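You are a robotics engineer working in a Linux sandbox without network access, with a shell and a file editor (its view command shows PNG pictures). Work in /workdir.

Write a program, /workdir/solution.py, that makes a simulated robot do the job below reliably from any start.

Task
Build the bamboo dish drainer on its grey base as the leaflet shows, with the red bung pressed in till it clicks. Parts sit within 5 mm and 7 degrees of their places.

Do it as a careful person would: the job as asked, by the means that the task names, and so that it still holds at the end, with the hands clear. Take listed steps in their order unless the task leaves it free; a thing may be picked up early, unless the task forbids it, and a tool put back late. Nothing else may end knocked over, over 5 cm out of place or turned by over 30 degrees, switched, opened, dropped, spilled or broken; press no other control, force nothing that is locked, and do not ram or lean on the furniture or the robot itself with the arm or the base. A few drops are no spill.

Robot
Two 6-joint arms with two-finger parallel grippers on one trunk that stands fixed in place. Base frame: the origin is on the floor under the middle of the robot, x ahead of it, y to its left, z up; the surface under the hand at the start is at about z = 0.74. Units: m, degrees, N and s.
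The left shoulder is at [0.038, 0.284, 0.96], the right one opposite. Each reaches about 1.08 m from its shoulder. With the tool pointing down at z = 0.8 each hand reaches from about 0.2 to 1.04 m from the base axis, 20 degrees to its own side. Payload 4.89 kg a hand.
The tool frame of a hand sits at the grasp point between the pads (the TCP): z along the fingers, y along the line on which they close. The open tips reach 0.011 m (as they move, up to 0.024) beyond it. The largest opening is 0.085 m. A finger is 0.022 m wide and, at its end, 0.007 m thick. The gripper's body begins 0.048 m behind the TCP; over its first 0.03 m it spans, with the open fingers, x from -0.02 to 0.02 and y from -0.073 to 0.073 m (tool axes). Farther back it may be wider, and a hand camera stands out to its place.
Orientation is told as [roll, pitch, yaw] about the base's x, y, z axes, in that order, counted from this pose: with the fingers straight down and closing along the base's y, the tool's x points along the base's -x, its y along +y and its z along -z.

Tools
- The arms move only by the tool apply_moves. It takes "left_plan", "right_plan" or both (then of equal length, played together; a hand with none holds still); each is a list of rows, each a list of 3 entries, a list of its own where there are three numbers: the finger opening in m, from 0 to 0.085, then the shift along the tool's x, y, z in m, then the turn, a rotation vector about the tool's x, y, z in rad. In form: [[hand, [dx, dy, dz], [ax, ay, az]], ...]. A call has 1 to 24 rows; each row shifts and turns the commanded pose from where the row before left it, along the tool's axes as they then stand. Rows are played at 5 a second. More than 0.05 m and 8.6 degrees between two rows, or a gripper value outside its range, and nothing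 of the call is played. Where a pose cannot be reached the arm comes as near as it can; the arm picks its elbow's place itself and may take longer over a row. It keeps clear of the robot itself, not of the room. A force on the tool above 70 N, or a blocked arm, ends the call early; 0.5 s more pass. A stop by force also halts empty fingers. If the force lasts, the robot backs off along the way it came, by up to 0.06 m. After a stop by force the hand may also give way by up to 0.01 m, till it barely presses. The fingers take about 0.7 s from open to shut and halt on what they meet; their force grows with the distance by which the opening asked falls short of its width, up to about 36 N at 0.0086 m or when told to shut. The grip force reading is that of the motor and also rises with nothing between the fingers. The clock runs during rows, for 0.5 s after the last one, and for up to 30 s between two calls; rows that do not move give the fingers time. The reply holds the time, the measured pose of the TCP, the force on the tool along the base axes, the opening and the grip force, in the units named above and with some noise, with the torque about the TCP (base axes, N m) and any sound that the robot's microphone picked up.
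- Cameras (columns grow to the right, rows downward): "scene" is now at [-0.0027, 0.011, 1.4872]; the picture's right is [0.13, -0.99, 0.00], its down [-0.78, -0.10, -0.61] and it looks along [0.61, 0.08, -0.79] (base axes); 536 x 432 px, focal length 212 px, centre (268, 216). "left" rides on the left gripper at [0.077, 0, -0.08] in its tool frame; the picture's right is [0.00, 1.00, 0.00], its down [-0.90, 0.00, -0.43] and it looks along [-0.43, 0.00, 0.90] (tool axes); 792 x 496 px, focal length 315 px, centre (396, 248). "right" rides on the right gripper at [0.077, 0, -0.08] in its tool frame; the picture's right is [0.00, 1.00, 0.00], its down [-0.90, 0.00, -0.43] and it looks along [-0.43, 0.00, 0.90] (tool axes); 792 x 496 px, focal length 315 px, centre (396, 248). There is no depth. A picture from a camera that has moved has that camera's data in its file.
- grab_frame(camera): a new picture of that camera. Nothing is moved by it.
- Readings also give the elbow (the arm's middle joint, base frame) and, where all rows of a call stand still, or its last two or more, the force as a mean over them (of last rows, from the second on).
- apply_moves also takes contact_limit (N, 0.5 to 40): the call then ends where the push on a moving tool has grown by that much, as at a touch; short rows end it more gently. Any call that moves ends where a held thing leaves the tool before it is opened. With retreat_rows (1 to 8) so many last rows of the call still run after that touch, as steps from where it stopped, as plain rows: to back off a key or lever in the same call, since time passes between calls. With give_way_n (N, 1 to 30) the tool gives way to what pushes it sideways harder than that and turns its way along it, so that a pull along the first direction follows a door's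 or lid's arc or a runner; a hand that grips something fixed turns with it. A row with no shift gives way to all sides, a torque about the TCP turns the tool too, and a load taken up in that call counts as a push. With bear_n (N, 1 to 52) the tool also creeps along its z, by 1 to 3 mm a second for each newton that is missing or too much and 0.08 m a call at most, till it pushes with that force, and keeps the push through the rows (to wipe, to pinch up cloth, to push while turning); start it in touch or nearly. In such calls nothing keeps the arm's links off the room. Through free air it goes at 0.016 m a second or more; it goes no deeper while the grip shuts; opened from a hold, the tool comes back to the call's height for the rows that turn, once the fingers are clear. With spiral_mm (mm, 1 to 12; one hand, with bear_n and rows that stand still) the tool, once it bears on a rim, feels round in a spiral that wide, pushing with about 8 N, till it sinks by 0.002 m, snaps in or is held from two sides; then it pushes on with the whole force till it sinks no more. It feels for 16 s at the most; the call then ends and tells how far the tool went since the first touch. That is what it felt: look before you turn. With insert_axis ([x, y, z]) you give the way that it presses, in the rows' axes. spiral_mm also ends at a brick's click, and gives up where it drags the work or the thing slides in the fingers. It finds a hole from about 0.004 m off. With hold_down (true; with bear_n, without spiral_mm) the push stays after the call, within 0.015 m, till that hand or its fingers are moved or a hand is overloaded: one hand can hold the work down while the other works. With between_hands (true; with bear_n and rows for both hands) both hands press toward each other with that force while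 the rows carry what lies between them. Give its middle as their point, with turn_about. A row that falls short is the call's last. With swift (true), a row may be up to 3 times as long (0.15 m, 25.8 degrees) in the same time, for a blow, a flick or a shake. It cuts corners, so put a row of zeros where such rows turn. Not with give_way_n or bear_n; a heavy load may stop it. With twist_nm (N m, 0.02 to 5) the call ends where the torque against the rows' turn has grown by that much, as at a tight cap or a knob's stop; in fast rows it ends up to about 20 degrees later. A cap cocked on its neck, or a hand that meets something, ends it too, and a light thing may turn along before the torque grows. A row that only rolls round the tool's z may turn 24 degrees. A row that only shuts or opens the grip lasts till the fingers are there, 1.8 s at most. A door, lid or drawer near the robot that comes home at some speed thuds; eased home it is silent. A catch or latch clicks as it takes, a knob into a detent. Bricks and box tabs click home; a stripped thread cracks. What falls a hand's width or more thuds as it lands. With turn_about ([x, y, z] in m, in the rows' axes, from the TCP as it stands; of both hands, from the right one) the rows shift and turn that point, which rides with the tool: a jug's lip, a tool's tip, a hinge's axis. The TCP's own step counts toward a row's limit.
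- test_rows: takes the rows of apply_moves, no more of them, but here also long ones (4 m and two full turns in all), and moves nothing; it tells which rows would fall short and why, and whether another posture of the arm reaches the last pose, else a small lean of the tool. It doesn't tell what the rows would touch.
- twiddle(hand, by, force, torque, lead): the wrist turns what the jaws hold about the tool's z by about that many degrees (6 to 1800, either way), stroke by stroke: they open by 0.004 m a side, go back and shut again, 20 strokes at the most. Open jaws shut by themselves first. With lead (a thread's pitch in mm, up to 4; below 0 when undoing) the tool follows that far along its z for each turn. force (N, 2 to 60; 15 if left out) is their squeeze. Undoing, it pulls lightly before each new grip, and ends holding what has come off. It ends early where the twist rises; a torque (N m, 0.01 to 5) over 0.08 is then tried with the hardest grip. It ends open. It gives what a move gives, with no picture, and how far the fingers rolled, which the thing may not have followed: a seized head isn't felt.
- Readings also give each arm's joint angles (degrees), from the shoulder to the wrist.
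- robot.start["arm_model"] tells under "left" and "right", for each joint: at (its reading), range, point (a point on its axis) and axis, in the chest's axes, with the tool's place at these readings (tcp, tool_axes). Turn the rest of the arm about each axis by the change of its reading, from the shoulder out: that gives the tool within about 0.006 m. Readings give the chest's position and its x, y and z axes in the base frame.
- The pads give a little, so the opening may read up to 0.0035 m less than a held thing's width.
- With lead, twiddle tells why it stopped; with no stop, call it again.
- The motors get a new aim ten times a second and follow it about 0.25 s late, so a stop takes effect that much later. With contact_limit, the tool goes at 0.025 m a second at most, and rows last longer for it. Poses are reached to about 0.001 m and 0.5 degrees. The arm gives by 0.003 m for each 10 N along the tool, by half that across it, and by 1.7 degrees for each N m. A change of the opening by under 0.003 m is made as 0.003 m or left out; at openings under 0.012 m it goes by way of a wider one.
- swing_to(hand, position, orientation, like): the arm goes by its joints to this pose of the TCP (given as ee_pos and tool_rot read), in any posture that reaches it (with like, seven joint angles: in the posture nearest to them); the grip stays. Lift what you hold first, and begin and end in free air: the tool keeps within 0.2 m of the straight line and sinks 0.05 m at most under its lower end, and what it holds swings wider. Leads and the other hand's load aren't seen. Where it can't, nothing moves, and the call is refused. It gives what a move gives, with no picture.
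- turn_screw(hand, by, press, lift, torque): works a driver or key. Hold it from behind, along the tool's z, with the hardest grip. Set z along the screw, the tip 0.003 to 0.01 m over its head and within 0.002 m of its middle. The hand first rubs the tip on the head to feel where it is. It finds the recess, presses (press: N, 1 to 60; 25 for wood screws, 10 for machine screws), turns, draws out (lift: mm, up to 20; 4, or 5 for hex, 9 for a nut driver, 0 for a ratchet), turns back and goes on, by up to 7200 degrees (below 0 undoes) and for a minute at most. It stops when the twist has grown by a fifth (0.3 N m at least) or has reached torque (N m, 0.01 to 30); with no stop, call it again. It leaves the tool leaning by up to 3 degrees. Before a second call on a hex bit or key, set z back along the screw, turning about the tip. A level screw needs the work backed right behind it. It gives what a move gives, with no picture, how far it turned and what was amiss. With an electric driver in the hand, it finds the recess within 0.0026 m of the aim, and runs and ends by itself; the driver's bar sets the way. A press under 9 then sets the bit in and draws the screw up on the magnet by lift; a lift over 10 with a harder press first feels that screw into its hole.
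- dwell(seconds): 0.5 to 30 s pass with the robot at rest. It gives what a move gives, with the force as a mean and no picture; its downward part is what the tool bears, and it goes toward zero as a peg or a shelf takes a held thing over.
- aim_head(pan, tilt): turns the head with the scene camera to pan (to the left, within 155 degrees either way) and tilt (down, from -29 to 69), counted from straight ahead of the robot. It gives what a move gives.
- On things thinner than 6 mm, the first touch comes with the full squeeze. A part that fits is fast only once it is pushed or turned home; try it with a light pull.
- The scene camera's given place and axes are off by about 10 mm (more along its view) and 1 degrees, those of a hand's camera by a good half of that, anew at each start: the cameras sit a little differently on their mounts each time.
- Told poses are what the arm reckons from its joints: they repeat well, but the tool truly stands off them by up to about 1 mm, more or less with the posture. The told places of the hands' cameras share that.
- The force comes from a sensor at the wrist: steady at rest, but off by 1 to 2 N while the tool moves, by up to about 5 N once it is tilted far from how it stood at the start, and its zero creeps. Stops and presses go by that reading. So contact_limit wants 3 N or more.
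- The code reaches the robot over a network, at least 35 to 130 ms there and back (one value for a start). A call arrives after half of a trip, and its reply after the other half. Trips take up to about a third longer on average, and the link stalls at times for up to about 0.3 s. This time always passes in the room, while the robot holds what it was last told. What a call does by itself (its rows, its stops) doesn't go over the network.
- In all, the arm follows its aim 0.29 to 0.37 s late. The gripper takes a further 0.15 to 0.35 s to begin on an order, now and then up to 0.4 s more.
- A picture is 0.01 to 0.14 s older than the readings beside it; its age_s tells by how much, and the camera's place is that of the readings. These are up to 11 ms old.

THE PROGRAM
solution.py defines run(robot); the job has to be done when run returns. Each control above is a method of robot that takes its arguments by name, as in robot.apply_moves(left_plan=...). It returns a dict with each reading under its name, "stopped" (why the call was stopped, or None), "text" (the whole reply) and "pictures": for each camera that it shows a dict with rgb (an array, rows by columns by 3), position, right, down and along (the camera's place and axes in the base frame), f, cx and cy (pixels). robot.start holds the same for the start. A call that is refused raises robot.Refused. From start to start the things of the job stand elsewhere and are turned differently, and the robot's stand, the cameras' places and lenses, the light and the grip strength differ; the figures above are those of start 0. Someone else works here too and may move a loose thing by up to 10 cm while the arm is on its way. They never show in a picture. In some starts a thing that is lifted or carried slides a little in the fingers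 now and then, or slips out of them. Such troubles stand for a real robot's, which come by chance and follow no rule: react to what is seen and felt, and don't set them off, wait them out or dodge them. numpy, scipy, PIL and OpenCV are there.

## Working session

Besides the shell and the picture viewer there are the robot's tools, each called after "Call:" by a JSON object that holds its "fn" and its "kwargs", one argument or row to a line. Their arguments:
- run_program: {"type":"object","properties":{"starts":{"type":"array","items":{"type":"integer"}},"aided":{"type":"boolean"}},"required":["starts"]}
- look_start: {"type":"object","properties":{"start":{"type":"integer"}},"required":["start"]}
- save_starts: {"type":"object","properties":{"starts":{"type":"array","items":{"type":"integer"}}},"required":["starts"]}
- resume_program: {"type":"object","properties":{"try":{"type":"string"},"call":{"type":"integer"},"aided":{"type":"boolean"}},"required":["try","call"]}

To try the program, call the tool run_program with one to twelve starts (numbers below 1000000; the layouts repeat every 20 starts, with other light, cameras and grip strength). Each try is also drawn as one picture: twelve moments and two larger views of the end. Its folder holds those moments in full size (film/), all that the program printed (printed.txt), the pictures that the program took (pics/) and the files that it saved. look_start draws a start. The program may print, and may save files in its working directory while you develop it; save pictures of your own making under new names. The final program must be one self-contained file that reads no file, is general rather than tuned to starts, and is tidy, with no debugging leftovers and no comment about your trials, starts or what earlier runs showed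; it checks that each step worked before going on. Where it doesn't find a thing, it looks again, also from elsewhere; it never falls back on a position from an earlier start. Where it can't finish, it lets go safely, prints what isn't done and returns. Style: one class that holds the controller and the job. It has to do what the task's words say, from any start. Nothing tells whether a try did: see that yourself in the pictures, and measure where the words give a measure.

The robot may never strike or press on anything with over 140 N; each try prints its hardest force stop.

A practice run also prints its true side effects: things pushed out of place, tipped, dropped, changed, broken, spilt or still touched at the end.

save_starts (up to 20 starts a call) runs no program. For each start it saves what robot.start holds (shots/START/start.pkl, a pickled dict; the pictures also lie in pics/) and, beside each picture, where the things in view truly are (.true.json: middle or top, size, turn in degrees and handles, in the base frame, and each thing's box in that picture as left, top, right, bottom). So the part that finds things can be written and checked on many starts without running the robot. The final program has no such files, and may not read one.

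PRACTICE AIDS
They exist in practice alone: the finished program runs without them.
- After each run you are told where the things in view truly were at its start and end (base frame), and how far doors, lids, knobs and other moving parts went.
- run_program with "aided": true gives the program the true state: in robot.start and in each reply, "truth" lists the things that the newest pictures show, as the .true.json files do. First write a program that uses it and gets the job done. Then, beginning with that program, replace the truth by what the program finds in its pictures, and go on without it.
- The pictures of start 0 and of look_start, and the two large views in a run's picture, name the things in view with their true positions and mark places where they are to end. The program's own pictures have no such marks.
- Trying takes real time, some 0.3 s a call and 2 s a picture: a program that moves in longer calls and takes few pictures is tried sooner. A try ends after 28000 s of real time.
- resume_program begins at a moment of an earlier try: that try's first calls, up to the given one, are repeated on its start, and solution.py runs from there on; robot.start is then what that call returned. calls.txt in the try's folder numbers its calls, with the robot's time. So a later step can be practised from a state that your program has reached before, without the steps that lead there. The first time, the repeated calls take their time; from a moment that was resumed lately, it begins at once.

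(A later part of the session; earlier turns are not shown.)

```bash
cd /workdir && ls -la . src tools runs && wc -l src/* && cat tools/mk.sh tools/lib.py tools/z_dev.py tools/z_survey.py
```

```text
.:
total 88
drwxr-xr-x  9 agent agent  4096 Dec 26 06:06 .
drwxr-xr-x 22 root  root   4096 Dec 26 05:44 ..
drwxr-xr-x  2 agent agent  4096 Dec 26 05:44 pics
drwxr-xr-x  7 agent agent  4096 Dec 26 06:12 runs
drwxr-xr-x 22 agent agent  4096 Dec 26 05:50 shots
-rw-r--r--  1 agent agent 51879 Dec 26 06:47 solution.py
drwxr-xr-x  2 agent agent  4096 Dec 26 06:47 src
drwxr-xr-x  3 agent agent  4096 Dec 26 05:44 start0
drwxr-xr-x  2 agent agent  4096 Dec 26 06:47 tools
drwxr-xr-x  2 agent agent  4096 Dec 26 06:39 v

runs:
total 28
drwxr-xr-x 7 agent agent 4096 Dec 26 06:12 .
drwxr-xr-x 9 agent agent 4096 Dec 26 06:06 ..
drwxr-xr-x 3 agent agent 4096 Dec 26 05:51 002_start1
drwxr-xr-x 4 agent agent 4096 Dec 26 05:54 003_start0
drwxr-xr-x 4 agent agent 4096 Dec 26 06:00 004_start0
drwxr-xr-x 4 agent agent 4096 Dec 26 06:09 005_start0
drwxr-xr-x 4 agent agent 4096 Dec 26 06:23 006_start0

src:
total 64
drwxr-xr-x 2 agent agent  4096 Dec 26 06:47 .
drwxr-xr-x 9 agent agent  4096 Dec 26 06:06 ..
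-rw-r--r-- 1 agent agent 10804 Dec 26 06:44 a_core.py
-rw-r--r-- 1 agent agent  3951 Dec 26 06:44 b_things.py
-rw-r--r-- 1 agent agent  7134 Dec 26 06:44 c_hand.py
-rw-r--r-- 1 agent agent 13643 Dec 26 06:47 d_sight.py
-rw-r--r-- 1 agent agent 15087 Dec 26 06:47 e_job.py

tools:
total 112
drwxr-xr-x 2 agent agent  4096 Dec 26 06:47 .
drwxr-xr-x 9 agent agent  4096 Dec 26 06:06 ..
-rw-r--r-- 1 agent agent 20168 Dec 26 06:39 a_core_old.py
-rw-r--r-- 1 agent agent  2531 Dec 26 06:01 ba.py
-rw-r--r-- 1 agent agent  2597 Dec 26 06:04 ba2.py
-rw-r--r-- 1 agent agent  2185 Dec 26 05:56 base.py
-rw-r--r-- 1 agent agent   872 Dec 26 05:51 cams.py
-rw-r--r-- 1 agent agent  1416 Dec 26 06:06 d1.py
-rw-r--r-- 1 agent agent  3653 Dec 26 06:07 d2.py
-rw-r--r-- 1 agent agent  5078 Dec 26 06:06 dims.py
-rw-r--r-- 1 agent agent  5572 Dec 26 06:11 exp1.py
-rw-r--r-- 1 agent agent  1977 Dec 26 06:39 lib.py
-rw-r--r-- 1 agent agent   342 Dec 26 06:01 m1.py
-rw-r--r-- 1 agent agent   767 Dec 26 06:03 m2.py
-rw-r--r-- 1 agent agent   594 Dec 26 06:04 m3.py
-rw-r--r-- 1 agent agent   687 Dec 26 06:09 m4.py
-rw-r--r-- 1 agent agent  1585 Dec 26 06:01 meas.py
-rwxr-xr-x 1 agent agent   145 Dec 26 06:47 mk.sh
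-rw-r--r-- 1 agent agent   404 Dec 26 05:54 pk2png.py
-rw-r--r-- 1 agent agent  1111 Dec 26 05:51 sheet.py
-rw-r--r-- 1 agent agent   878 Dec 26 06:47 z_dev.py
-rw-r--r-- 1 agent agent   382 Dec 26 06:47 z_survey.py
  244 src/a_core.py
   71 src/b_things.py
  146 src/c_hand.py
  246 src/d_sight.py
  294 src/e_job.py
 1001 total
#!/bin/bash
cd /workdir; cat src/[a-y]_*.py "$@" > solution.py; python3 -c "import ast;ast.parse(open('solution.py').read())"; wc -l solution.py
import glob,pickle,sys,time,json,os
_src=''.join(open(f).read() for f in sorted(glob.glob('/workdir/src/[a-y]_*.py')))
open('/tmp/_sol.py','w').write(_src)
exec(compile(_src,'/tmp/_sol.py','exec'))
np.set_printoptions(precision=2,suppress=True,linewidth=200)
def campose(p): return make_pose(Rotation.from_matrix(np.c_[p['right'],p['down'],p['along']]).as_matrix(),p['position'])
def toolof(st,h): return make_pose(Rotation.from_euler('xyz',st[h+'_tool_rot'],degrees=True).as_matrix()@TOOL_DOWN,st[h+'_ee_pos'])
def md(d): return np.r_[d[:3]*1000,d[3:]/DEG]
def draw(v,items,s=2,crop=True,pad=12):
    """items: (shape,pose,boxes,carrier)"""
    S=[(Sighting(sh,p,v,b,c),p) for sh,p,b,c in items]; S=[x for x in S if len(x[0].points)]
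    lo,hi=np.array([0,0]),np.array(v.rgb.shape[1::-1])
    if crop and S:
        uv=np.vstack([v.project(carry_points(g.carrier@p,g.points)) for g,p in S]); lo=np.maximum(uv.min(0)-pad,0).astype(int); hi=(uv.max(0)+pad).astype(int)
    im=cv2.resize(np.clip(255*(v.rgb[lo[1]:hi[1],lo[0]:hi[0],::-1]/255)**.8,0,255).astype('u1'),None,fx=s,fy=s,interpolation=cv2.INTER_CUBIC)
    for g,p in S:
        m,w,_,_=g.measure(p,1.5)
        for q,mi,wi in zip(v.project(carry_points(g.carrier@p,g.points)),m,w):
            c=(255,0,0) if wi<.3 else (0,255,0) if abs(mi)<.8 else (0,0,255)
            x,y=((q-lo+.5)*s-.5).round().astype(int); k=2 if s>1.5 else 1; im[max(y,0):y+k,max(x,0):x+k]=c
    return np.ascontiguousarray(im[::-1,::-1] if v.hand else im)
def tile(ims,W=1600):
    rows=[];cur=[];w=0
    for im in ims:
        im=im[:,:W]
        if w+im.shape[1]>W: rows.append(cur);cur=[];w=0
        cur.append(im);w+=im.shape[1]
    rows.append(cur); out=[]
    for r in rows:
        h=max(i.shape[0] for i in r); x=np.hstack([np.pad(i,((0,h-i.shape[0]),(0,0),(0,0))) for i in r]); out.append(np.pad(x,((0,0),(0,W-x.shape[1]),(0,0))))
    return np.vstack(out)
def label(im,t): cv2.putText(im,str(t),(2,14),0,.5,(0,255,255),2); return im


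# ---- development wrapper
import pickle, time, traceback
np.set_printoptions(precision=2, suppress=True, linewidth=200)
class Recorder:
    def __init__(s, r):
        s._r = r; s.start = r.start; s.Refused = r.Refused; s.f = open('log.pkl', 'wb'); s.n = 0; s.dump('start', {}, r.start)
    def dump(s, name, kw, rep):
        rep = dict(rep); rep['pictures'] = {k: dict(p, rgb=cv2.imencode('.png', np.asarray(p['rgb']))[1]) for k, p in rep.get('pictures', {}).items()}
        pickle.dump((name, kw, rep), s.f); s.f.flush()
    def __getattr__(s, name):
        def call(**kw):
            rep = getattr(s._r, name)(**kw); s.n += 1; s.dump(name, kw, rep); return rep
        return call
def md(d): return np.r_[d[:3]*1000, d[3:]/DEG]
def show(job):
    for t in job.things: print('  ', t.shape.name, t.centre*1000, 'axis', t.pose[:3, 2], 'yaw %.1f' % (heading(t.pose)/DEG))
def run(robot):
    r = Recorder(robot); job = DrainerBuilder(r)
    try:
        job.find_tray(); job.calibrate_cameras(); print(job.tray.centre*1000, r.n)
        for y in (.38, -.37): job.survey(carry_points(job.tray.pose, (-.04, y, 0)))
        print({s.name: job.missing(s) for s in STOCK if job.missing(s)}, job.readings['time_s'])
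    except Exception: traceback.print_exc()
```

```bash
cd /workdir && cat src/a_core.py src/b_things.py
```

```text
"""Builds the bamboo dish drainer: bung, feet, rails, pegs, posts and cup, in the leaflet's order.

The hand cameras are calibrated on the tray and on their own fingers. Parts are found by colour,
fitted edge by edge to models, gripped where a height map leaves room, and set in by touch.
Shapes are given in mm; all else is in m and rad. Poses are 4 x 4 matrices.
"""
import functools
import itertools
from types import SimpleNamespace

import cv2
import numpy as np
from scipy.spatial.transform import Rotation

MM = 1e-3
DEG = np.pi / 180
EX, EY, EZ = np.eye(3)
CORNERS = np.array(list(itertools.product((-1.0, 1.0), repeat=3)))
HANDS = ("left", "right")
TOOL_DOWN = np.diag([-1.0, 1.0, -1.0])
FULL_OPEN = 0.085
BENCH_HEIGHT = 0.74
AMPLE_ROOM = 0.02
RANDOM = np.random.default_rng(0)


# ---------------------------------------------------------------- geometry

def unit(v):
    return v / (np.linalg.norm(v, axis=-1, keepdims=True) + 1e-12)


def dot(a, b):
    return (a * b).sum(-1)


def turn(vector):
    return Rotation.from_rotvec(vector).as_matrix()


def turn_vector(rot):
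    return Rotation.from_matrix(rot).as_rotvec()


def turn_between(a, b):
    """The least turn that takes the unit vector a to b."""
    axis = np.cross(a, b)
    sine = np.linalg.norm(axis)
    if sine < 1e-9:
        axis = np.cross(a, EX if abs(a[0]) < 0.9 else EY)
    return turn(unit(axis) * np.arctan2(sine, a @ b))


def angle_between(a, b):
    return np.arccos(np.clip(dot(a, b), -1, 1))


def wrap(angle):
    return (angle + np.pi) % (2 * np.pi) - np.pi


def make_pose(rot=np.eye(3), pos=(0, 0, 0)):
    """One pose, or a stack of them from stacked turns and positions."""
    pose = np.zeros(np.broadcast_shapes(np.shape(rot)[:-2], np.shape(pos)[:-1]) + (4, 4))
    pose[..., :3, :3], pose[..., :3, 3], pose[..., 3, 3] = rot, pos, 1
    return pose


def invert(pose):
    return make_pose(pose[:3, :3].T, -pose[:3, :3].T @ pose[:3, 3])


def carry_points(pose, points):
    offset = pose[:3, 3] if pose.ndim == 2 else pose[:, None, :3, 3]
    return np.asarray(points) @ pose[..., :3, :3].swapaxes(-1, -2) + offset


def shifted(pose, offset):
    return make_pose(pose[:3, :3], pose[:3, 3] + offset)


def twist_pose(twist):
    return make_pose(turn(twist[3:]), twist[:3])


def pose_offset(pose, origin):
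    return np.r_[pose[:3, 3] - origin[:3, 3], turn_vector(pose[:3, :3] @ origin[:3, :3].T)]


def heading(pose):
    return np.arctan2(pose[1, 0], pose[0, 0])


def midpoints(half, spacing):
    count = max(1, round(2 * half / spacing))
    return ((np.arange(count) + 0.5) / count * 2 - 1) * half


def box(x, y, z, adds=True):
    """A box over the ranges x, y and z, added to a shape or cut from it."""
    low, high = np.array([x, y, z], float).T * MM
    return adds, False, (low + high) / 2, (high - low) / 2


def cylinder(diameter, z, at=(0, 0), adds=True):
    """An upright cylinder over the range z, added to a shape or cut from it."""
    r = diameter / 2
    return (adds, True) + box((at[0] - r, at[0] + r), (at[1] - r, at[1] + r), z)[2:]


class Shape:
    """A solid of boxes and cylinders, with the points of its edges and of its skin."""

    def __init__(self, name, colour, solids, spacing, rolls=(0,), holds=()):
        """It can rest turned about its x axis by each of rolls (degrees), the first being upright.

        Each of holds is a roll that faces the hand, the point to grip, the width there and a cost.
        """
        self.name, self.colour, self.solids, self.spacing, self.holds = name, colour, solids, spacing * MM, holds
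        self.rests = [turn(roll * DEG * EX) for roll in rolls]
        self.is_round = solids[0][1]
        self.twins = make_pose(turn(np.outer(np.arange(0, 360, 15 if self.is_round else 180) * DEG, EZ)))
        if len(solids) == 1 and self.is_round:
            self.twins = np.vstack([self.twins, self.twins @ make_pose(turn(np.pi * EX))])
        self.bounds = [(centre, half) for adds, _, centre, half in solids if adds]
        self.low = np.min([centre - half for centre, half in self.bounds], 0)
        self.high = np.max([centre + half for centre, half in self.bounds], 0)
        self.edges = self._find_edges()
        self._skins = {}

    def contains(self, points, grow=0.0):
        inside = np.zeros(points.shape[:-1], bool)
        for adds, is_round, centre, half in self.solids:
            q = np.abs(points - centre)
            size = half + (grow if adds else -grow)
            if is_round:
                within = q[..., 0] ** 2 + q[..., 1] ** 2 < size[0] ** 2
            else:
                within = (q[..., 0] < size[0]) & (q[..., 1] < size[1])
            within &= q[..., 2] < size[2]
            inside = inside | within if adds else inside & ~within
        return inside

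    def _find_edges(self):
        """Edge points, the ways into the two faces that meet there, and whether it is a ridge."""
        found = []
        for adds, is_round, centre, half in self.solids:
            if is_round:
                angles = midpoints(np.pi, min(self.spacing / half[0], 0.3))
                radial = np.outer(np.cos(angles), EX) + np.outer(np.sin(angles), EY)
                for end in (-1, 1):
                    found.append((centre + radial * half[0] + end * half[2] * EZ, radial, EZ, not adds))
                continue
            for k, s, t in itertools.product(range(3), (-1, 1), (-1, 1)):
                along, a, b = np.roll(np.eye(3), -k, axis=0)
                steps = midpoints(half[k], self.spacing)
                found.append((centre + (s * a + t * b) * half + np.outer(steps, along), a, b, False))
        points = np.vstack([f[0] for f in found])
        a, b = (np.vstack([np.broadcast_to(f[k], f[0].shape) for f in found]) for k in (1, 2))
        bore = np.concatenate([np.full(len(f[0]), f[3]) for f in found])
        signs = np.array([(1, 1), (1, -1), (-1, 1), (-1, -1)])
        filled = np.stack([self.contains(points + 0.1 * MM * (s * a + t * b)) for s, t in signs], 1)
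        ridge = filled.sum(1) == 1
        keep = ridge | ((filled.sum(1) == 3) & ~(bore & (self.colour != "grey")))
        odd = signs[np.where(ridge, filled.argmax(1), filled.argmin(1))]
        return points[keep], (a * odd[:, :1])[keep], (b * odd[:, 1:])[keep], ridge[keep], bore[keep]

    def skin(self, spacing):
        """Points all over the surface."""
        if spacing not in self._skins:
            found = []
            for _, is_round, centre, half in self.solids:
                grids = [np.linspace(-h, h, int(2 * h / spacing) + 2) for h in half]
                for k in (2,) if is_round else range(3):
                    axes = [g[[0, -1]] if i == k else g for i, g in enumerate(grids)]
                    face = np.stack(np.meshgrid(*axes), -1).reshape(-1, 3)
                    found.append(centre + (face[np.hypot(*face[:, :2].T) < half[0]] if is_round else face))
                if is_round:
                    angle, z = np.meshgrid(midpoints(np.pi, min(spacing / half[0], 0.8)), grids[2])
                    wall = np.stack([np.cos(angle) * half[0], np.sin(angle) * half[0], z], -1)
                    found.append(centre + wall.reshape(-1, 3))
            points = np.vstack(found)
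            around = self.contains(points[:, None] + 1e-5 * CORNERS)
            self._skins[spacing] = points[around.any(1) & ~around.all(1)]
        return self._skins[spacing]

    def boxes(self, pose):
        return [(pose @ make_pose(pos=centre), half) for centre, half in self.bounds]

    def probes(self, rest):
        """Points inside it and just beside it when it rests so, and the height of its origin then."""
        points = self.skin(0.004) @ rest.T
        low, high = points.min(0), points.max(0)
        margin = 0.008 + 0.04 * (high - low).min(where=(True, True, False), initial=1)
        cloud = RANDOM.uniform(low - margin * (EX + EY), high + margin * (EX + EY), (6000, 3)) @ rest
        near = [np.any([(abs(cloud - centre) < half + grow).all(1) for centre, half in self.bounds], 0)
                for grow in (-MM, 0.4 * margin, margin)]
        return cloud[near[0]][:60], cloud[near[2] & ~near[1]][:80], -low[2]

    def outline(self, eye, up):
        """The edges seen from eye: points, directions, the side with more of a cue, and that cue.

        The cue is 0 for none, 1 for brightness and 2 for a warm colour. Level faces are taken to
        be brighter than upright ones.
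        """
        points, a, b, ridge, bore = self.edges
        sight = unit(eye - points)
        outward = np.where(ridge, -1.0, 1.0)[:, None]
        normal_a, normal_b = outward * b, outward * a
        sees_a, sees_b = dot(normal_a, sight) > 0.02, dot(normal_b, sight) > 0.02
        crease = (dot(normal_a, sight) > 0.15) & (dot(normal_b, sight) > 0.15)
        contour = ridge & (sees_a != sees_b)
        lit_a, lit_b = normal_a @ up, normal_b @ up
        inward = np.where(sees_a[:, None], a, b)
        side = np.where(crease[:, None], np.where((lit_a > lit_b)[:, None], a, b), inward)
        cue = np.where(crease, abs(lit_a - lit_b) > 0.5, 0)
        if self.colour in ("red", "wood"):
            cue = np.where(contour, np.where(bore, 1, 2), cue)
        elif self.colour == "grey":
            upright = np.where(sees_a, lit_a, lit_b) < 0.5
            side = np.where((contour & upright)[:, None], -side, side)
            contour &= upright | (bore & (dot(a, sight) > 0))
            cue = np.where(contour, 1, cue)
        else:
            cue = 0 * cue
        keep = crease | contour
        found = [(points[keep], np.cross(a, b)[keep], side[keep], cue[keep])]
        for adds, is_round, centre, half in self.solids:
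            distance = np.hypot(*(eye - centre)[:2])
            if not (adds and is_round) or distance < 1.5 * half[0]:
                continue
            for sign in (-1, 1):
                angle = np.arctan2(*(eye - centre)[1::-1]) + sign * np.arccos(half[0] / distance)
                radial = np.array([np.cos(angle), np.sin(angle), 0])
                line = centre + radial * half[0] + np.outer(midpoints(half[2], self.spacing), EZ)
                line = line[self.contains(line - 0.1 * MM * radial) & ~self.contains(line + 0.1 * MM * radial)]
                ones = np.ones((len(line), 1))
                cue = {"grey": 1, "steel": 0}.get(self.colour, 2)
                found.append((line, ones * EZ, ones * radial * (1 if cue == 1 else -1), np.full(len(line), cue)))
        points, along, side, cue = (np.concatenate(column) for column in zip(*found))
        steps = 0.8 * MM * 1.35 ** np.arange(17)
        rays = points[:, None] + unit(eye - points)[:, None] * steps[:, None]
        seen = ~self.contains(rays, -0.1 * MM).any(1)
        return points[seen], along[seen], side[seen], cue[seen]


# ---------------------------------------------------------------- the things on the bench

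FOOT_YS, RAIL_XS, RAIL_Y = (140, -70), (42, -42), 35
HOLES = (80, 48, 16, -16, -48, -80)
RING, SOCKET = (29.8, -130.7), (-49.9, -132.8)


def bar_holds(width, height, offsets):
    """Grips just under each long face of a bar, at these distances from its middle."""
    faces = ((0, (0, height / 2 - 4), width), (180, (0, 4 - height / 2), width),
             (90, (4 - width / 2, 0), height), (-90, (width / 2 - 4, 0), height))
    return [(roll, (x, *point), across, abs(x) / 25) for roll, point, across in faces for x in offsets]


TRAY = Shape("base", "grey", [
    box((-90.5, 90.5), (-174, 174), (0, 15.5)), box((-85, 85), (-170, 170), (6, 15.5), False),
    *(box(sorted((s * 59.2, s * 76.7)), sorted((y + t * 10, y + t * 13.2)), (6, 14))
      for y in FOOT_YS for s in (-1, 1) for t in (-1, 1)),
    cylinder(63.6, (6, 15.4), RING), cylinder(57.6, (6, 15.4), RING, False),
    cylinder(25.4, (6, 14.5), SOCKET), cylinder(18.5, (6, 14.5), SOCKET, False)], 2.5)
MAT = Shape("mat", "green", [box((-140, 140), (-115, 115), (0, 7.5))], 4)
RACK = Shape("rack", "green", [
    box((-138, 138), (-115, 115), (0, 7.5)),
    *(box((x - 13, x + 13), (-95, 95), (7.5, 24)) for x in (10, 58, 106))], 4)
BUNG = Shape("bung", "red", [
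    cylinder(17.4, (-8, 0)), cylinder(25, (0, 3)), cylinder(13.8, (3, 17))], 1.2,
    (0, 65, 112, 180), [(0, (0, 0, 10.5), 13.8, 0), (0, (0, 0, 1.5), 25, 1)])
FOOT = Shape("foot", "wood", [
    box((-83.7, 83.7), (-8.9, 8.9), (-12, 12)),
    *(box((x - 10.5, x + 10.5), (-8.9, 8.9), (2, 12), False) for x in RAIL_XS)], 2,
    (0, 90, 180), bar_holds(18, 24, (0, -18, 18)))
RAIL = Shape("rail", "wood", [
    box((-124.6, 124.6), (-10, 10), (-13, 13)),
    *(box((y - RAIL_Y - 9.5, y - RAIL_Y + 9.5), (-10, 10), (-13, -4), False) for y in FOOT_YS),
    *(cylinder(12.8, (-3, 13), (x, 0), False) for x in HOLES)], 2,
    (0, 90, 180), bar_holds(20, 26, (0, -32, 32, -64, 64)))
PEG = Shape("peg", "wood", [cylinder(11.9, (-49.8, 49.8))], 1.5,
            (0, 90), [(0, (0, 0, 38), 12, 0), (0, (0, 0, 22), 12, 1), (0, (0, 0, 0), 12, 2)])
POST = Shape("post", "wood", [cylinder(11.9, (-74.5, 50.5)), cylinder(17, (50.5, 74.5))], 1.5,
             (0, 89), [(0, (0, 0, 63), 17, 0), (0, (0, 0, 28), 12, 1), (0, (0, 0, -10), 12, 2)])
CUP = Shape("cup", "steel", [
    cylinder(55.5, (-47.5, 47.5)), cylinder(53.5, (-45.5, 47.5), adds=False)], 2.5,
    (0, 90, 180), [(0, (0, 0, 36), 55.5, 0), (0, (0, 0, 10), 55.5, 1), (0, (0, 0, -36), 55.5, 2)])
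STOCK = {TRAY: 1, RACK: 1, MAT: 1, RAIL: 2, FOOT: 2, POST: 2, PEG: 10, CUP: 1, BUNG: 1}
FLAT = (TRAY, RACK, MAT)


def make_place(name, shape, pos, depth, yaw=0):
    """Where a part belongs in the tray's frame, and how deep it sinks in there."""
    return SimpleNamespace(name=name, shape=shape, depth=depth * MM,
                           pose=make_pose(turn(yaw * DEG * EZ), np.multiply(pos, MM)))


SIDES = tuple(zip(("far", "near"), RAIL_XS))
PLACES = [
    make_place("bung", BUNG, (*SOCKET, 14.5), 8),
    *(make_place(f"foot {k + 1}", FOOT, (0, y, 18), 9.5) for k, y in enumerate(FOOT_YS)),
    *(make_place(f"{side} rail", RAIL, (x, RAIL_Y, 23), 20, 90) for side, x in SIDES),
    *(make_place(f"{side} peg {k + 1}", PEG, (x, RAIL_Y + y, 69.8), 16)
      for side, x in SIDES for k, y in enumerate(HOLES[:-1])),
    *(make_place(f"{side} post", POST, (x, RAIL_Y + HOLES[-1], 94.5), 16) for side, x in SIDES),
    make_place("cup", CUP, (*RING, 53.5), 9.5)]

# The work keeps to this stretch of the bench (tray's frame); the leaflet, a wall and other things stand around it.
AREA_X, AREA_Y = (-0.24, 0.17), (-0.62, 0.62)
FENCE = np.vstack([
    [(AREA_X[1] + 0.3 * z, y, z) for y in np.arange(-0.32, 0.3, 0.01) for z in np.arange(0, 0.29, 0.01)],
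    [(x, y, z) for x in np.arange(-0.2, 0.4, 0.015) for y, top in zip(AREA_Y, (0.3, 0.6))
     for z in np.arange(0, top, 0.015)]])
```

```bash
cd /workdir && cat src/c_hand.py src/d_sight.py
```

```text
# ---------------------------------------------------------------- hands and arms

class PadShape:
    """The edges of the two finger pads that stand out in the picture of their own camera."""

    def __init__(self, gap):
        tip, found = tip_reach(gap), []
        for sign in (-1, 1):
            inner, grey, outer = (sign * (gap / 2 + d * MM) for d in (0, 1.38, 6.53))
            near, top = 11 * MM, tip - 37.5 * MM
            for start, end, bright, count in (
                    ((-near, inner, top + 2 * MM), (-near, inner, tip - 5 * MM), -sign * EY, 24),
                    ((-7 * MM, inner, tip), (7 * MM, inner, tip), EZ, 16),
                    ((near, grey, top + 2 * MM), (near, grey, tip - 6 * MM), sign * EY, 24),
                    ((near, outer, top + 4 * MM), (near, outer, tip - 12 * MM), -sign * EY, 18),
                    ((near, grey + sign * MM, top), (near, outer - sign * MM, top), EZ, 8)):
                line = np.linspace(start, end, count)
                ones = np.ones((count, 1))
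                found.append((line, ones * unit(line[1] - line[0]), ones * bright, np.ones(count, int)))
        self.lines = tuple(np.concatenate(column) for column in zip(*found))

    def outline(self, eye, up):
        return self.lines


def tip_reach(gap):
    """How far the finger tips reach beyond the TCP at this opening."""
    return np.sqrt(0.0575 ** 2 - (gap / 2 - 0.0057) ** 2) - 0.033


def hand_boxes(gap):
    """The gripper with its camera as (pose, half size) boxes in the tool frame."""
    tip, half = tip_reach(gap) / MM, gap / 2 / MM
    swing = np.arcsin((half - 5.7) / 57.5) - np.arcsin(37 / 57.5)
    elbow = np.array([30.6, -83.7]) + turn(-swing * EZ)[:2, :2] @ (32.5, -6.0)
    boxes = []

    def add(x, y, z):
        boxes.append((make_pose(pos=box(x, y, z)[2]), abs(box(x, y, z)[3])))

    def link(start, end, width, thickness, sign):
        start, end = (np.array([0, sign * p[0], p[1]]) * MM for p in (start, end))
        size = np.array([width, thickness, np.linalg.norm(end - start) / MM + thickness]) * MM / 2
        way = end - start
        boxes.append((make_pose(turn(np.arctan2(-way[1], way[2]) * EX), (start + end) / 2), size))

    for sign in (-1, 1):
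        add((-11, 11), sign * np.array([half, half + 7.5]), (tip - 37.5, tip))
        add((-8, 8), sign * np.array([half + 7.5, half + 13.2]), (tip - 42, tip - 6.5))
        knuckle, heel = (half + 7.5, tip - 44), (half + 25.5, tip - 51)
        link(knuckle, (13.2, -80), 39, 12, sign)
        link(knuckle, heel, 27, 11, sign)
        link(heel, elbow, 28, 12, sign)
        link(elbow, (30.6, -83.7), 14, 14, sign)
    add((-16, 16), (-27, 27), (-75, -48))
    add((-20, 20), (-42, 42), (-100, -70))
    for a, b in ((38, 16), (29, 29), (16, 38)):
        add((-a, a), (-b, b), (-200, -97))
    add((-57, -30), (-18, 18), (-132, -83))
    add((36, 68), (-8, 8), (-130, -102))
    add((61, 99), (-18, 18), (-121, -82))
    return boxes


class Hull:
    """Boxes in the tool frame, for telling how much room there is around them."""

    def __init__(self, boxes):
        self.poses, self.halves = np.array([b[0] for b in boxes]), np.array([b[1] for b in boxes])
        self.corners = np.vstack([carry_points(pose, CORNERS * half) for pose, half in boxes])
        self.low, self.high = self.corners.min(0) - AMPLE_ROOM, self.corners.max(0) + AMPLE_ROOM

    def room(self, tool, points):
        local = carry_points(invert(tool), points)
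        local = local[((local > self.low) & (local < self.high)).all(1)]
        beyond = abs((local - self.poses[:, None, :3, 3]) @ self.poses[:, :3, :3]) - self.halves[:, None]
        return np.sqrt(np.square(np.maximum(beyond, 0)).sum(2).min(initial=AMPLE_ROOM ** 2))


@functools.lru_cache(maxsize=None)
def hand_hull(gap):
    return Hull(hand_boxes(gap))


def arm_posture(hand, tools):
    """For tool poses: the arm's span, bearing and wrist roll, whether it is possible, and balls that cover it."""
    side = 1 if hand == "left" else -1
    shoulder = np.array([0.06, 0.42 * side, 0.96])
    x, z = tools[..., :3, 0], tools[..., :3, 2]
    wrist = tools[..., :3, 3] - 0.2422 * z
    dx, dy, _ = np.moveaxis(wrist - shoulder, -1, 0)
    bearing = np.arctan2(dy, dx) + side * np.arcsin(np.minimum(0.134 / np.hypot(dx, dy), 1))
    across = np.stack([-np.sin(bearing), np.cos(bearing), 0 * bearing], -1)
    outward = unit(np.cross(z, across))
    bend = wrist - 0.1 * outward
    hinge = bend + 0.127 * side * across
    span = np.linalg.norm(hinge - shoulder, axis=-1)
    roll = np.arctan2(dot(np.cross(outward, x), z), -dot(outward, x))
    fold = np.arccos(np.clip((span ** 2 + 0.392 ** 2 - 0.425 ** 2) / (2 * 0.392 * span), -1, 1))[..., None]
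    back = unit(shoulder - hinge)
    forearm = np.cos(fold) * back + np.sin(fold) * np.cross(across, back)
    balls = np.stack([wrist, bend, hinge, hinge + 0.08 * forearm, hinge + 0.16 * forearm], -2)
    possible = (span > 0.2) & (span < 0.805) & (abs(roll) < 168 * DEG) & (abs(dot(z, across)) < 0.93)
    return SimpleNamespace(span=span, bearing=bearing, roll=roll, possible=possible, balls=balls)


def sweep(hand, start, end):
    """Poses from start to end that lean and roll evenly, the way round that the wrist can go."""
    leans, yaws = [], []
    for tool in (start, end):
        lean = turn_between(-EZ, tool[:3, 2])
        posture = arm_posture(hand, tool)
        near = posture.bearing + posture.roll
        leans.append(turn_vector(lean))
        yaws.append(near + wrap(heading(lean.T @ tool[:3, :3] @ TOOL_DOWN) - near))
    way = end[:3, 3] - start[:3, 3]
    count = max(np.linalg.norm(way) / 0.04, (np.linalg.norm(leans[1] - leans[0]) + abs(yaws[1] - yaws[0])) / 0.13)
    shares = np.linspace(0, 1, int(count) + 2)[:, None]
    rots = turn(leans[0] + shares * (leans[1] - leans[0])) @ turn((yaws[0] + shares * (yaws[1] - yaws[0])) * EZ)
    return make_pose(rots @ TOOL_DOWN, start[:3, 3] + shares * way)


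def way_out(tool):
    """The most upward direction in which the fingers slide along what is between them."""
    return unit(EZ - tool[:3, 1] * tool[2, 1])


@functools.lru_cache(maxsize=None)
def grips(shape):
    """The ways to grip a shape: the tool's pose in its frame, the width, and how awkward it is."""
    pad_spots = ((0, 11, 0), (0, 6, 0.7), (0, 3.5, 2), (5, 6, 1), (-5, 6, 1), (7.6, 3.4, 2.5), (-7.6, 3.4, 2.5))
    pitches = range(-165, 181, 15) if shape.is_round else (0, -20, 20, -35, 35)
    found = []
    for (roll, point, width, cost), pitch, (aside, bite, poor) in itertools.product(shape.holds, pitches, pad_spots):
        rot = turn(roll * DEG * EX) @ TOOL_DOWN @ turn(pitch * DEG * EY)
        pos = np.multiply(point, MM) + rot @ (aside * MM, 0, bite * MM - tip_reach(width * MM))
        found.append(SimpleNamespace(tool=make_pose(rot, pos), width=width * MM,
                                     cost=cost + poor + min(max(pitch, 0) / 15, 2)))
    return found


def grip_fits(shape, grip):
    """Whether only the pads touch the shape."""
    return hand_hull(round(grip.width + 0.002, 4)).room(grip.tool, shape.skin(0.002)) > 0.6 * MM


# ---------------------------------------------------------------- pictures

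def camera_pose(picture):
    axes = np.transpose([picture[key] for key in ("right", "down", "along")])
    return make_pose(Rotation.from_matrix(axes).as_matrix(), picture["position"])


def disc(size):
    return cv2.getStructuringElement(cv2.MORPH_ELLIPSE, (size, size))


def hidden(eye, points, boxes, margin=1.2 * MM):
    """Which points lie behind one of the (pose, half size) boxes."""
    if not boxes or not len(points):
        return np.zeros(len(points), bool)
    poses, half = np.array([b[0] for b in boxes]), np.array([b[1] for b in boxes]) + margin
    start = np.einsum("mji,mj->mi", poses[:, :3, :3], eye - poses[:, :3, 3])
    outside = (abs(start) > half).any(1)
    rays = (points - eye) @ poses[outside, :3, :3] + 1e-12
    near, far = ((s * half - start)[outside, None] / rays for s in (-1, 1))
    enter, leave = np.minimum(near, far).max(2), np.maximum(near, far).min(2)
    return ((enter < leave) & (enter < 1) & (enter > 0)).any(0)


class View:
    """A picture, with the pose and the opening of the hand that took it."""

    def __init__(self, picture, mount, hand=None, tool=np.eye(4), gap=FULL_OPEN):
        self.rgb = cv2.GaussianBlur(picture["rgb"].astype(np.float32), (0, 0), 0.6)
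        self.focal, self.centre = picture["f"], np.array([picture["cx"], picture["cy"]]) - 0.5
        self.mount, self.hand, self.tool, self.gap = mount, hand, tool, gap
        self.hand_boxes = [(tool @ pose, half) for pose, half in hand_boxes(gap)] if hand else []

    @property
    def camera(self):
        return self.tool @ self.mount

    def project(self, points):
        local = carry_points(invert(self.camera), points)
        return local[..., :2] / np.maximum(local[..., 2:], 1e-3) * self.focal + self.centre

    def within(self, pixels, margin=0):
        size = np.array(self.rgb.shape[1::-1]) - 1
        return ((pixels >= margin) & (pixels <= size - margin)).all(-1)

    def sample(self, image, points):
        """The values of a picture-sized image where these points show; zero outside it."""
        pixels = self.project(points).astype(np.float32)
        return cv2.remap(image, pixels, None, cv2.INTER_LINEAR)

    def colours(self, middle):
        """For each colour an image of votes from -1 to 1, judged against the white bench around middle."""
        grid = np.mgrid[-0.2:0.2:30j, -0.25:0.25:40j, 0:0:1j].reshape(3, -1).T + (*middle[:2], BENCH_HEIGHT)
        bench = self.sample(self.rgb, grid[None])[0][self.within(self.project(grid))]
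        white = np.median(bench[bench.min(1) >= np.percentile(bench.min(1), 65)], 0) if len(bench) else 200
        logs = np.log(self.rgb / white + 0.04)
        red, blue, level = logs[..., 0] - logs[..., 1], logs[..., 2] - logs[..., 1], logs.mean(2)
        green, warm = (red < -0.13) & (blue < -0.04), (red - blue > 0.35) & (red > 0.04)
        dotted = cv2.morphologyEx(level, cv2.MORPH_BLACKHAT, disc(7)) > 0.08
        steel = (~green & ~warm & (dotted | (level < -0.6) | (level > 0.2))).astype(np.uint8)
        steel = cv2.morphologyEx(cv2.morphologyEx(steel, cv2.MORPH_CLOSE, disc(13)), cv2.MORPH_OPEN, disc(7))
        grey = ~green & (cv2.blur(blue - red, (3, 3)) - 0.15 * level > 0.065)
        return {"green": 2.0 * green + warm - 1, "grey": 2.0 * grey + (warm & ~grey) - 1, "steel": 2.0 * steel - 1,
                "red": 2.0 * (red > 0.65) - 1, "wood": 2.0 * (warm & (red <= 0.65)) - 1}

    def masked(self, votes, boxes):
        """The votes with none where the hand or one of the boxes shows."""
        image = votes.astype(np.float32)
        for pose, half in self.hand_boxes + boxes:
            corners = carry_points(pose, CORNERS * (half + MM))
            if carry_points(invert(self.camera), corners)[:, 2].min() > 0.01:
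                cv2.fillConvexPoly(image, cv2.convexHull(self.project(corners).round().astype(np.int32)), 0)
        return image

    def slopes(self):
        """How brightness and warmth change along the rows and down the columns."""
        rgb = cv2.GaussianBlur(self.rgb, (0, 0), 1.0)
        level, warmth = rgb.mean(2), rgb[..., 0] - rgb[..., 1:].mean(2)
        scale = cv2.blur(level, (9, 9)) + 40
        return np.dstack([np.gradient(image, axis=axis) / scale for image in (level, warmth) for axis in (1, 0)])

    def find_edges(self, pixels, normals, cue, reach):
        """Looks along each normal for an edge: how far off it lies, and how strong it is."""
        offsets = np.arange(-2 * round(2 * reach + 2), 2 * round(2 * reach + 2) + 1) / 2
        along = normals[:, None, ::-1] * (1, -1)
        grid = (pixels[:, None] + normals[:, None] * offsets[:, None]).astype(np.float32)
        profile = sum(cv2.remap(self.rgb, grid + np.float32(s * along), None, cv2.INTER_LINEAR,
                                borderMode=cv2.BORDER_REPLICATE) for s in (-1, 0, 1)) / 3
        level = profile.mean(2)
        warmth = profile[..., 0] - profile[..., 1:].mean(2)
        scale = level.mean(1, keepdims=True) + 40
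        change = np.linalg.norm(profile[:, 2:] - profile[:, :-2], axis=2) / np.sqrt(3) / scale
        brighter, warmer = ((v[:, 2:] - v[:, :-2]) / scale for v in (level, warmth))
        strength = edge_strength(cue[:, None], change, brighter, warmer)
        peak = (strength[:, 1:-1] >= strength[:, :-2]) & (strength[:, 1:-1] > strength[:, 2:])
        merit = np.sqrt(np.maximum(strength[:, 1:-1], 0)) * peak * np.exp(-0.5 * (offsets[2:-2] / reach) ** 2)
        rows, best = np.arange(len(pixels)), merit.argmax(1)
        before, top, after = (strength[rows, best + k] for k in range(3))
        offset = offsets[best + 2] + np.clip(0.25 * (before - after) / (before - 2 * top + after - 1e-9), -0.3, 0.3)
        return offset, np.where(merit[rows, best] > 0, top, 0)


def edge_strength(cue, change, brighter, warmer):
    return np.where(cue == 2, 0.5 * change + warmer, np.where(cue == 1, brighter, change))


class Sighting:
    """The edges of one shape in one view; the shape's pose is given in the frame of carrier."""

    def __init__(self, shape, pose, view, boxes=(), carrier=np.eye(4)):
        self.view, self.carrier = view, carrier
        place = carrier @ pose
        points, along, side, cue = shape.outline(carry_points(invert(place), view.camera[:3, 3]), place[2, :3])
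        world = carry_points(place, points)
        pixels = view.project(world)
        way = view.project(carry_points(place, points + 0.1 * MM * along)) - pixels
        normals = unit(way)[:, ::-1] * (1, -1)
        toward = view.project(carry_points(place, points + 0.1 * MM * side)) - pixels
        normals *= np.where(dot(normals, toward) < 0, -1, 1)[:, None]
        keep = view.within(pixels, 6) & ~hidden(view.camera[:3, 3], world, boxes)
        self.points, self.normals, self.cue = points[keep], normals[keep], cue[keep]

    def match(self, poses):
        """For each of many poses, the sum of how well the picture shows an edge at some of the points."""
        some = slice(None, None, len(self.points) // 200 + 1)
        if not len(self.points):
            return np.zeros(len(poses))
        slopes = self.view.sample(self.view.slopes, carry_points(self.carrier @ poses, self.points[some]))
        brighter, warmer = dot(slopes[..., :2], self.normals[some]), dot(slopes[..., 2:], self.normals[some])
        strength = edge_strength(self.cue[some], np.hypot(brighter, 0.5 * warmer), brighter, warmer)
        return np.tanh(strength / 0.05).sum(1) * some.step

    def measure(self, pose, reach):
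        """Per edge point: its miss in pixels, a weight, and the miss's slopes by shape and camera twist."""
        if not len(self.points):
            return np.zeros(0), np.zeros(0), np.zeros((0, 6)), np.zeros((0, 6))
        relative = invert(self.view.camera) @ self.carrier @ pose
        local = carry_points(relative, self.points)
        flat = local[:, :2] / local[:, 2:]
        miss, strength = self.view.find_edges(flat * self.view.focal + self.view.centre, self.normals, self.cue, reach)
        slope = np.c_[self.normals, -dot(self.normals, flat)] * self.view.focal / local[:, 2:]
        own = slope @ relative[:3, :3]
        weight = np.clip((strength - 0.008) / 0.04, 0, 1)
        return miss, weight, np.c_[own, np.cross(self.points, own)], -np.c_[slope, np.cross(local, slope)]


def robust(miss, weight, reach):
    """Weights of edge points; neighbours share their errors, so each counts for little."""
    return 0.5 * weight / (1 + (miss / (0.4 * reach)) ** 2)


def fit_pose(shape, pose, looks, spread, expected=None):
    """Moves a shape onto its edges in the looks, each (view, boxes that may hide it, carrier).

    spread tells how far it may be from the expected pose, along and about the carrier's axes.
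    Returns the pose, the share of edge points that were met, and their number.
    """
    expected = pose if expected is None else expected
    stiffness = np.diag(1 / np.square(spread))
    for step, reach in enumerate((4, 3, 2, 1.5, 1.5)):
        if step in (0, 2):
            sightings = [Sighting(shape, pose, *look) for look in looks]
        miss, weight, slopes, _ = (np.concatenate(c) for c in zip(*(s.measure(pose, reach) for s in sightings)))
        axes = np.kron(np.eye(2), pose[:3, :3])
        weighted = slopes.T * robust(miss, weight, reach)
        twist = np.linalg.solve(weighted @ slopes + axes.T @ stiffness @ axes,
                                weighted @ miss - axes.T @ stiffness @ pose_offset(pose, expected))
        pose = pose @ twist_pose(twist)
    met = (abs(miss - slopes @ twist) < 1.0) * np.minimum(2 * weight, 1)
    return SimpleNamespace(pose=pose, share=met.sum() / max(len(met), 1), count=len(met))


def climb(score, pose, spread, count):
    """Tries random poses ever closer around the best so far; returns that pose and its score."""
    for shrink in (1, 0.5, 0.25, 0.1):
        twists = RANDOM.normal(size=(count if shrink == 1 else count // 4, 6)) * spread * shrink
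        twists[0] = 0
        poses = make_pose(turn(twists[:, 3:]) @ pose[:3, :3], pose[:3, 3] + twists[:, :3])
        scores = score(poses)
        pose = poses[scores.argmax()]
    return pose, scores.max()


def seek_pose(shape, pose, looks, spread, count=2000):
    """Like fit_pose, for a shape that may be many pixels off."""
    sightings = [Sighting(shape, pose, *look) for look in looks]
    start = climb(lambda poses: sum(s.match(poses) for s in sightings), pose, spread, count)[0]
    return max((fit_pose(shape, p, looks, spread, pose) for p in (pose, start)), key=lambda fit: fit.share)


def guess_poses(shape, ballots, region, count):
    """The likeliest resting poses of a shape over the points region, from (view, votes) pairs."""

    def likeness(points):
        votes = np.array([view.sample(image, points) for view, image in ballots])
        seen = abs(votes).sum(0)
        return np.maximum(1.5 * votes.sum(0) - 0.5 * seen, -seen) / np.maximum(seen, min(2, len(ballots)))

    guesses = []
    for rest in shape.rests:
        inner, outer, height = shape.probes(rest)

        def score(poses):
            return likeness(carry_points(poses, inner)).mean(1) - 0.5 * likeness(carry_points(poses, outer)).mean(1)

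        centres = region + height * EZ
        merit = likeness(centres[:, None] + carry_points(make_pose(rest), inner[:8]) * 0.3).mean(1)
        centres = centres[np.argsort(-merit)[:min(700, (merit > 0.2).sum())]]
        yaws = [0.0] if shape.is_round and abs(rest[2, 2]) > 0.99 else np.arange(0, np.pi, 10 * DEG)
        if not len(centres):
            continue
        poses = make_pose(turn(np.outer(yaws, EZ))[:, None] @ rest, centres).reshape(-1, 4, 4)
        scores = score(poses)
        for _ in range(count):
            best = poses[scores.argmax()]
            guesses.append(climb(score, best, (0.004, 0.004, 0.002, 0.01, 0.01, 0.07), 400))
            alike = abs(poses[:, :3, :3] - best[:3, :3]).max((1, 2)) < 0.4
            apart = abs((poses[:, :3, 3] - best[:3, 3]) @ best[:3, :3]) / (0.4 * (shape.high - shape.low) + 0.004)
            scores[alike & (apart.max(1) < 1)] = -np.inf
    return sorted(guesses, key=lambda guess: -guess[1])


def calibrate(views, tray):
    """Tunes the views' camera mounts in place, on the finger pads and the tray; returns the tray's pose."""
    mounts = {view.hand: view.mount for view in views}
    columns = {hand: slice(6 + 6 * k, 12 + 6 * k) for k, hand in enumerate(mounts)}
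    spread = np.r_[0.02, 0.02, 0.003, 0.001, 0.001, 0.1, np.tile([0.005] * 3 + [0.01] * 3, len(mounts))]
    moved = np.zeros(len(spread))
    for reach in (6, 5, 4, 3, 2, 1.5, 1.5, 1.2):
        normal, pull = np.diag(spread ** -2), -moved * spread ** -2
        for view in views:
            for shape, pose, look in ((TRAY, tray, (view, view.hand_boxes)),
                                      (PadShape(view.gap), np.eye(4), (view, (), view.tool))):
                miss, weight, by_shape, by_camera = Sighting(shape, pose, *look).measure(pose, reach)
                slopes = np.zeros((len(miss), len(spread)))
                slopes[:, :6], slopes[:, columns[view.hand]] = by_shape * (shape is TRAY), by_camera
                weighted = slopes.T * robust(miss, weight, reach)
                normal, pull = normal + weighted @ slopes, pull + weighted @ miss
        step = np.linalg.solve(normal, pull)
        moved, tray = moved + step, tray @ twist_pose(step[:6])
        for hand, mount in mounts.items():
            mount[:] = mount @ twist_pose(step[columns[hand]])
    return tray
```

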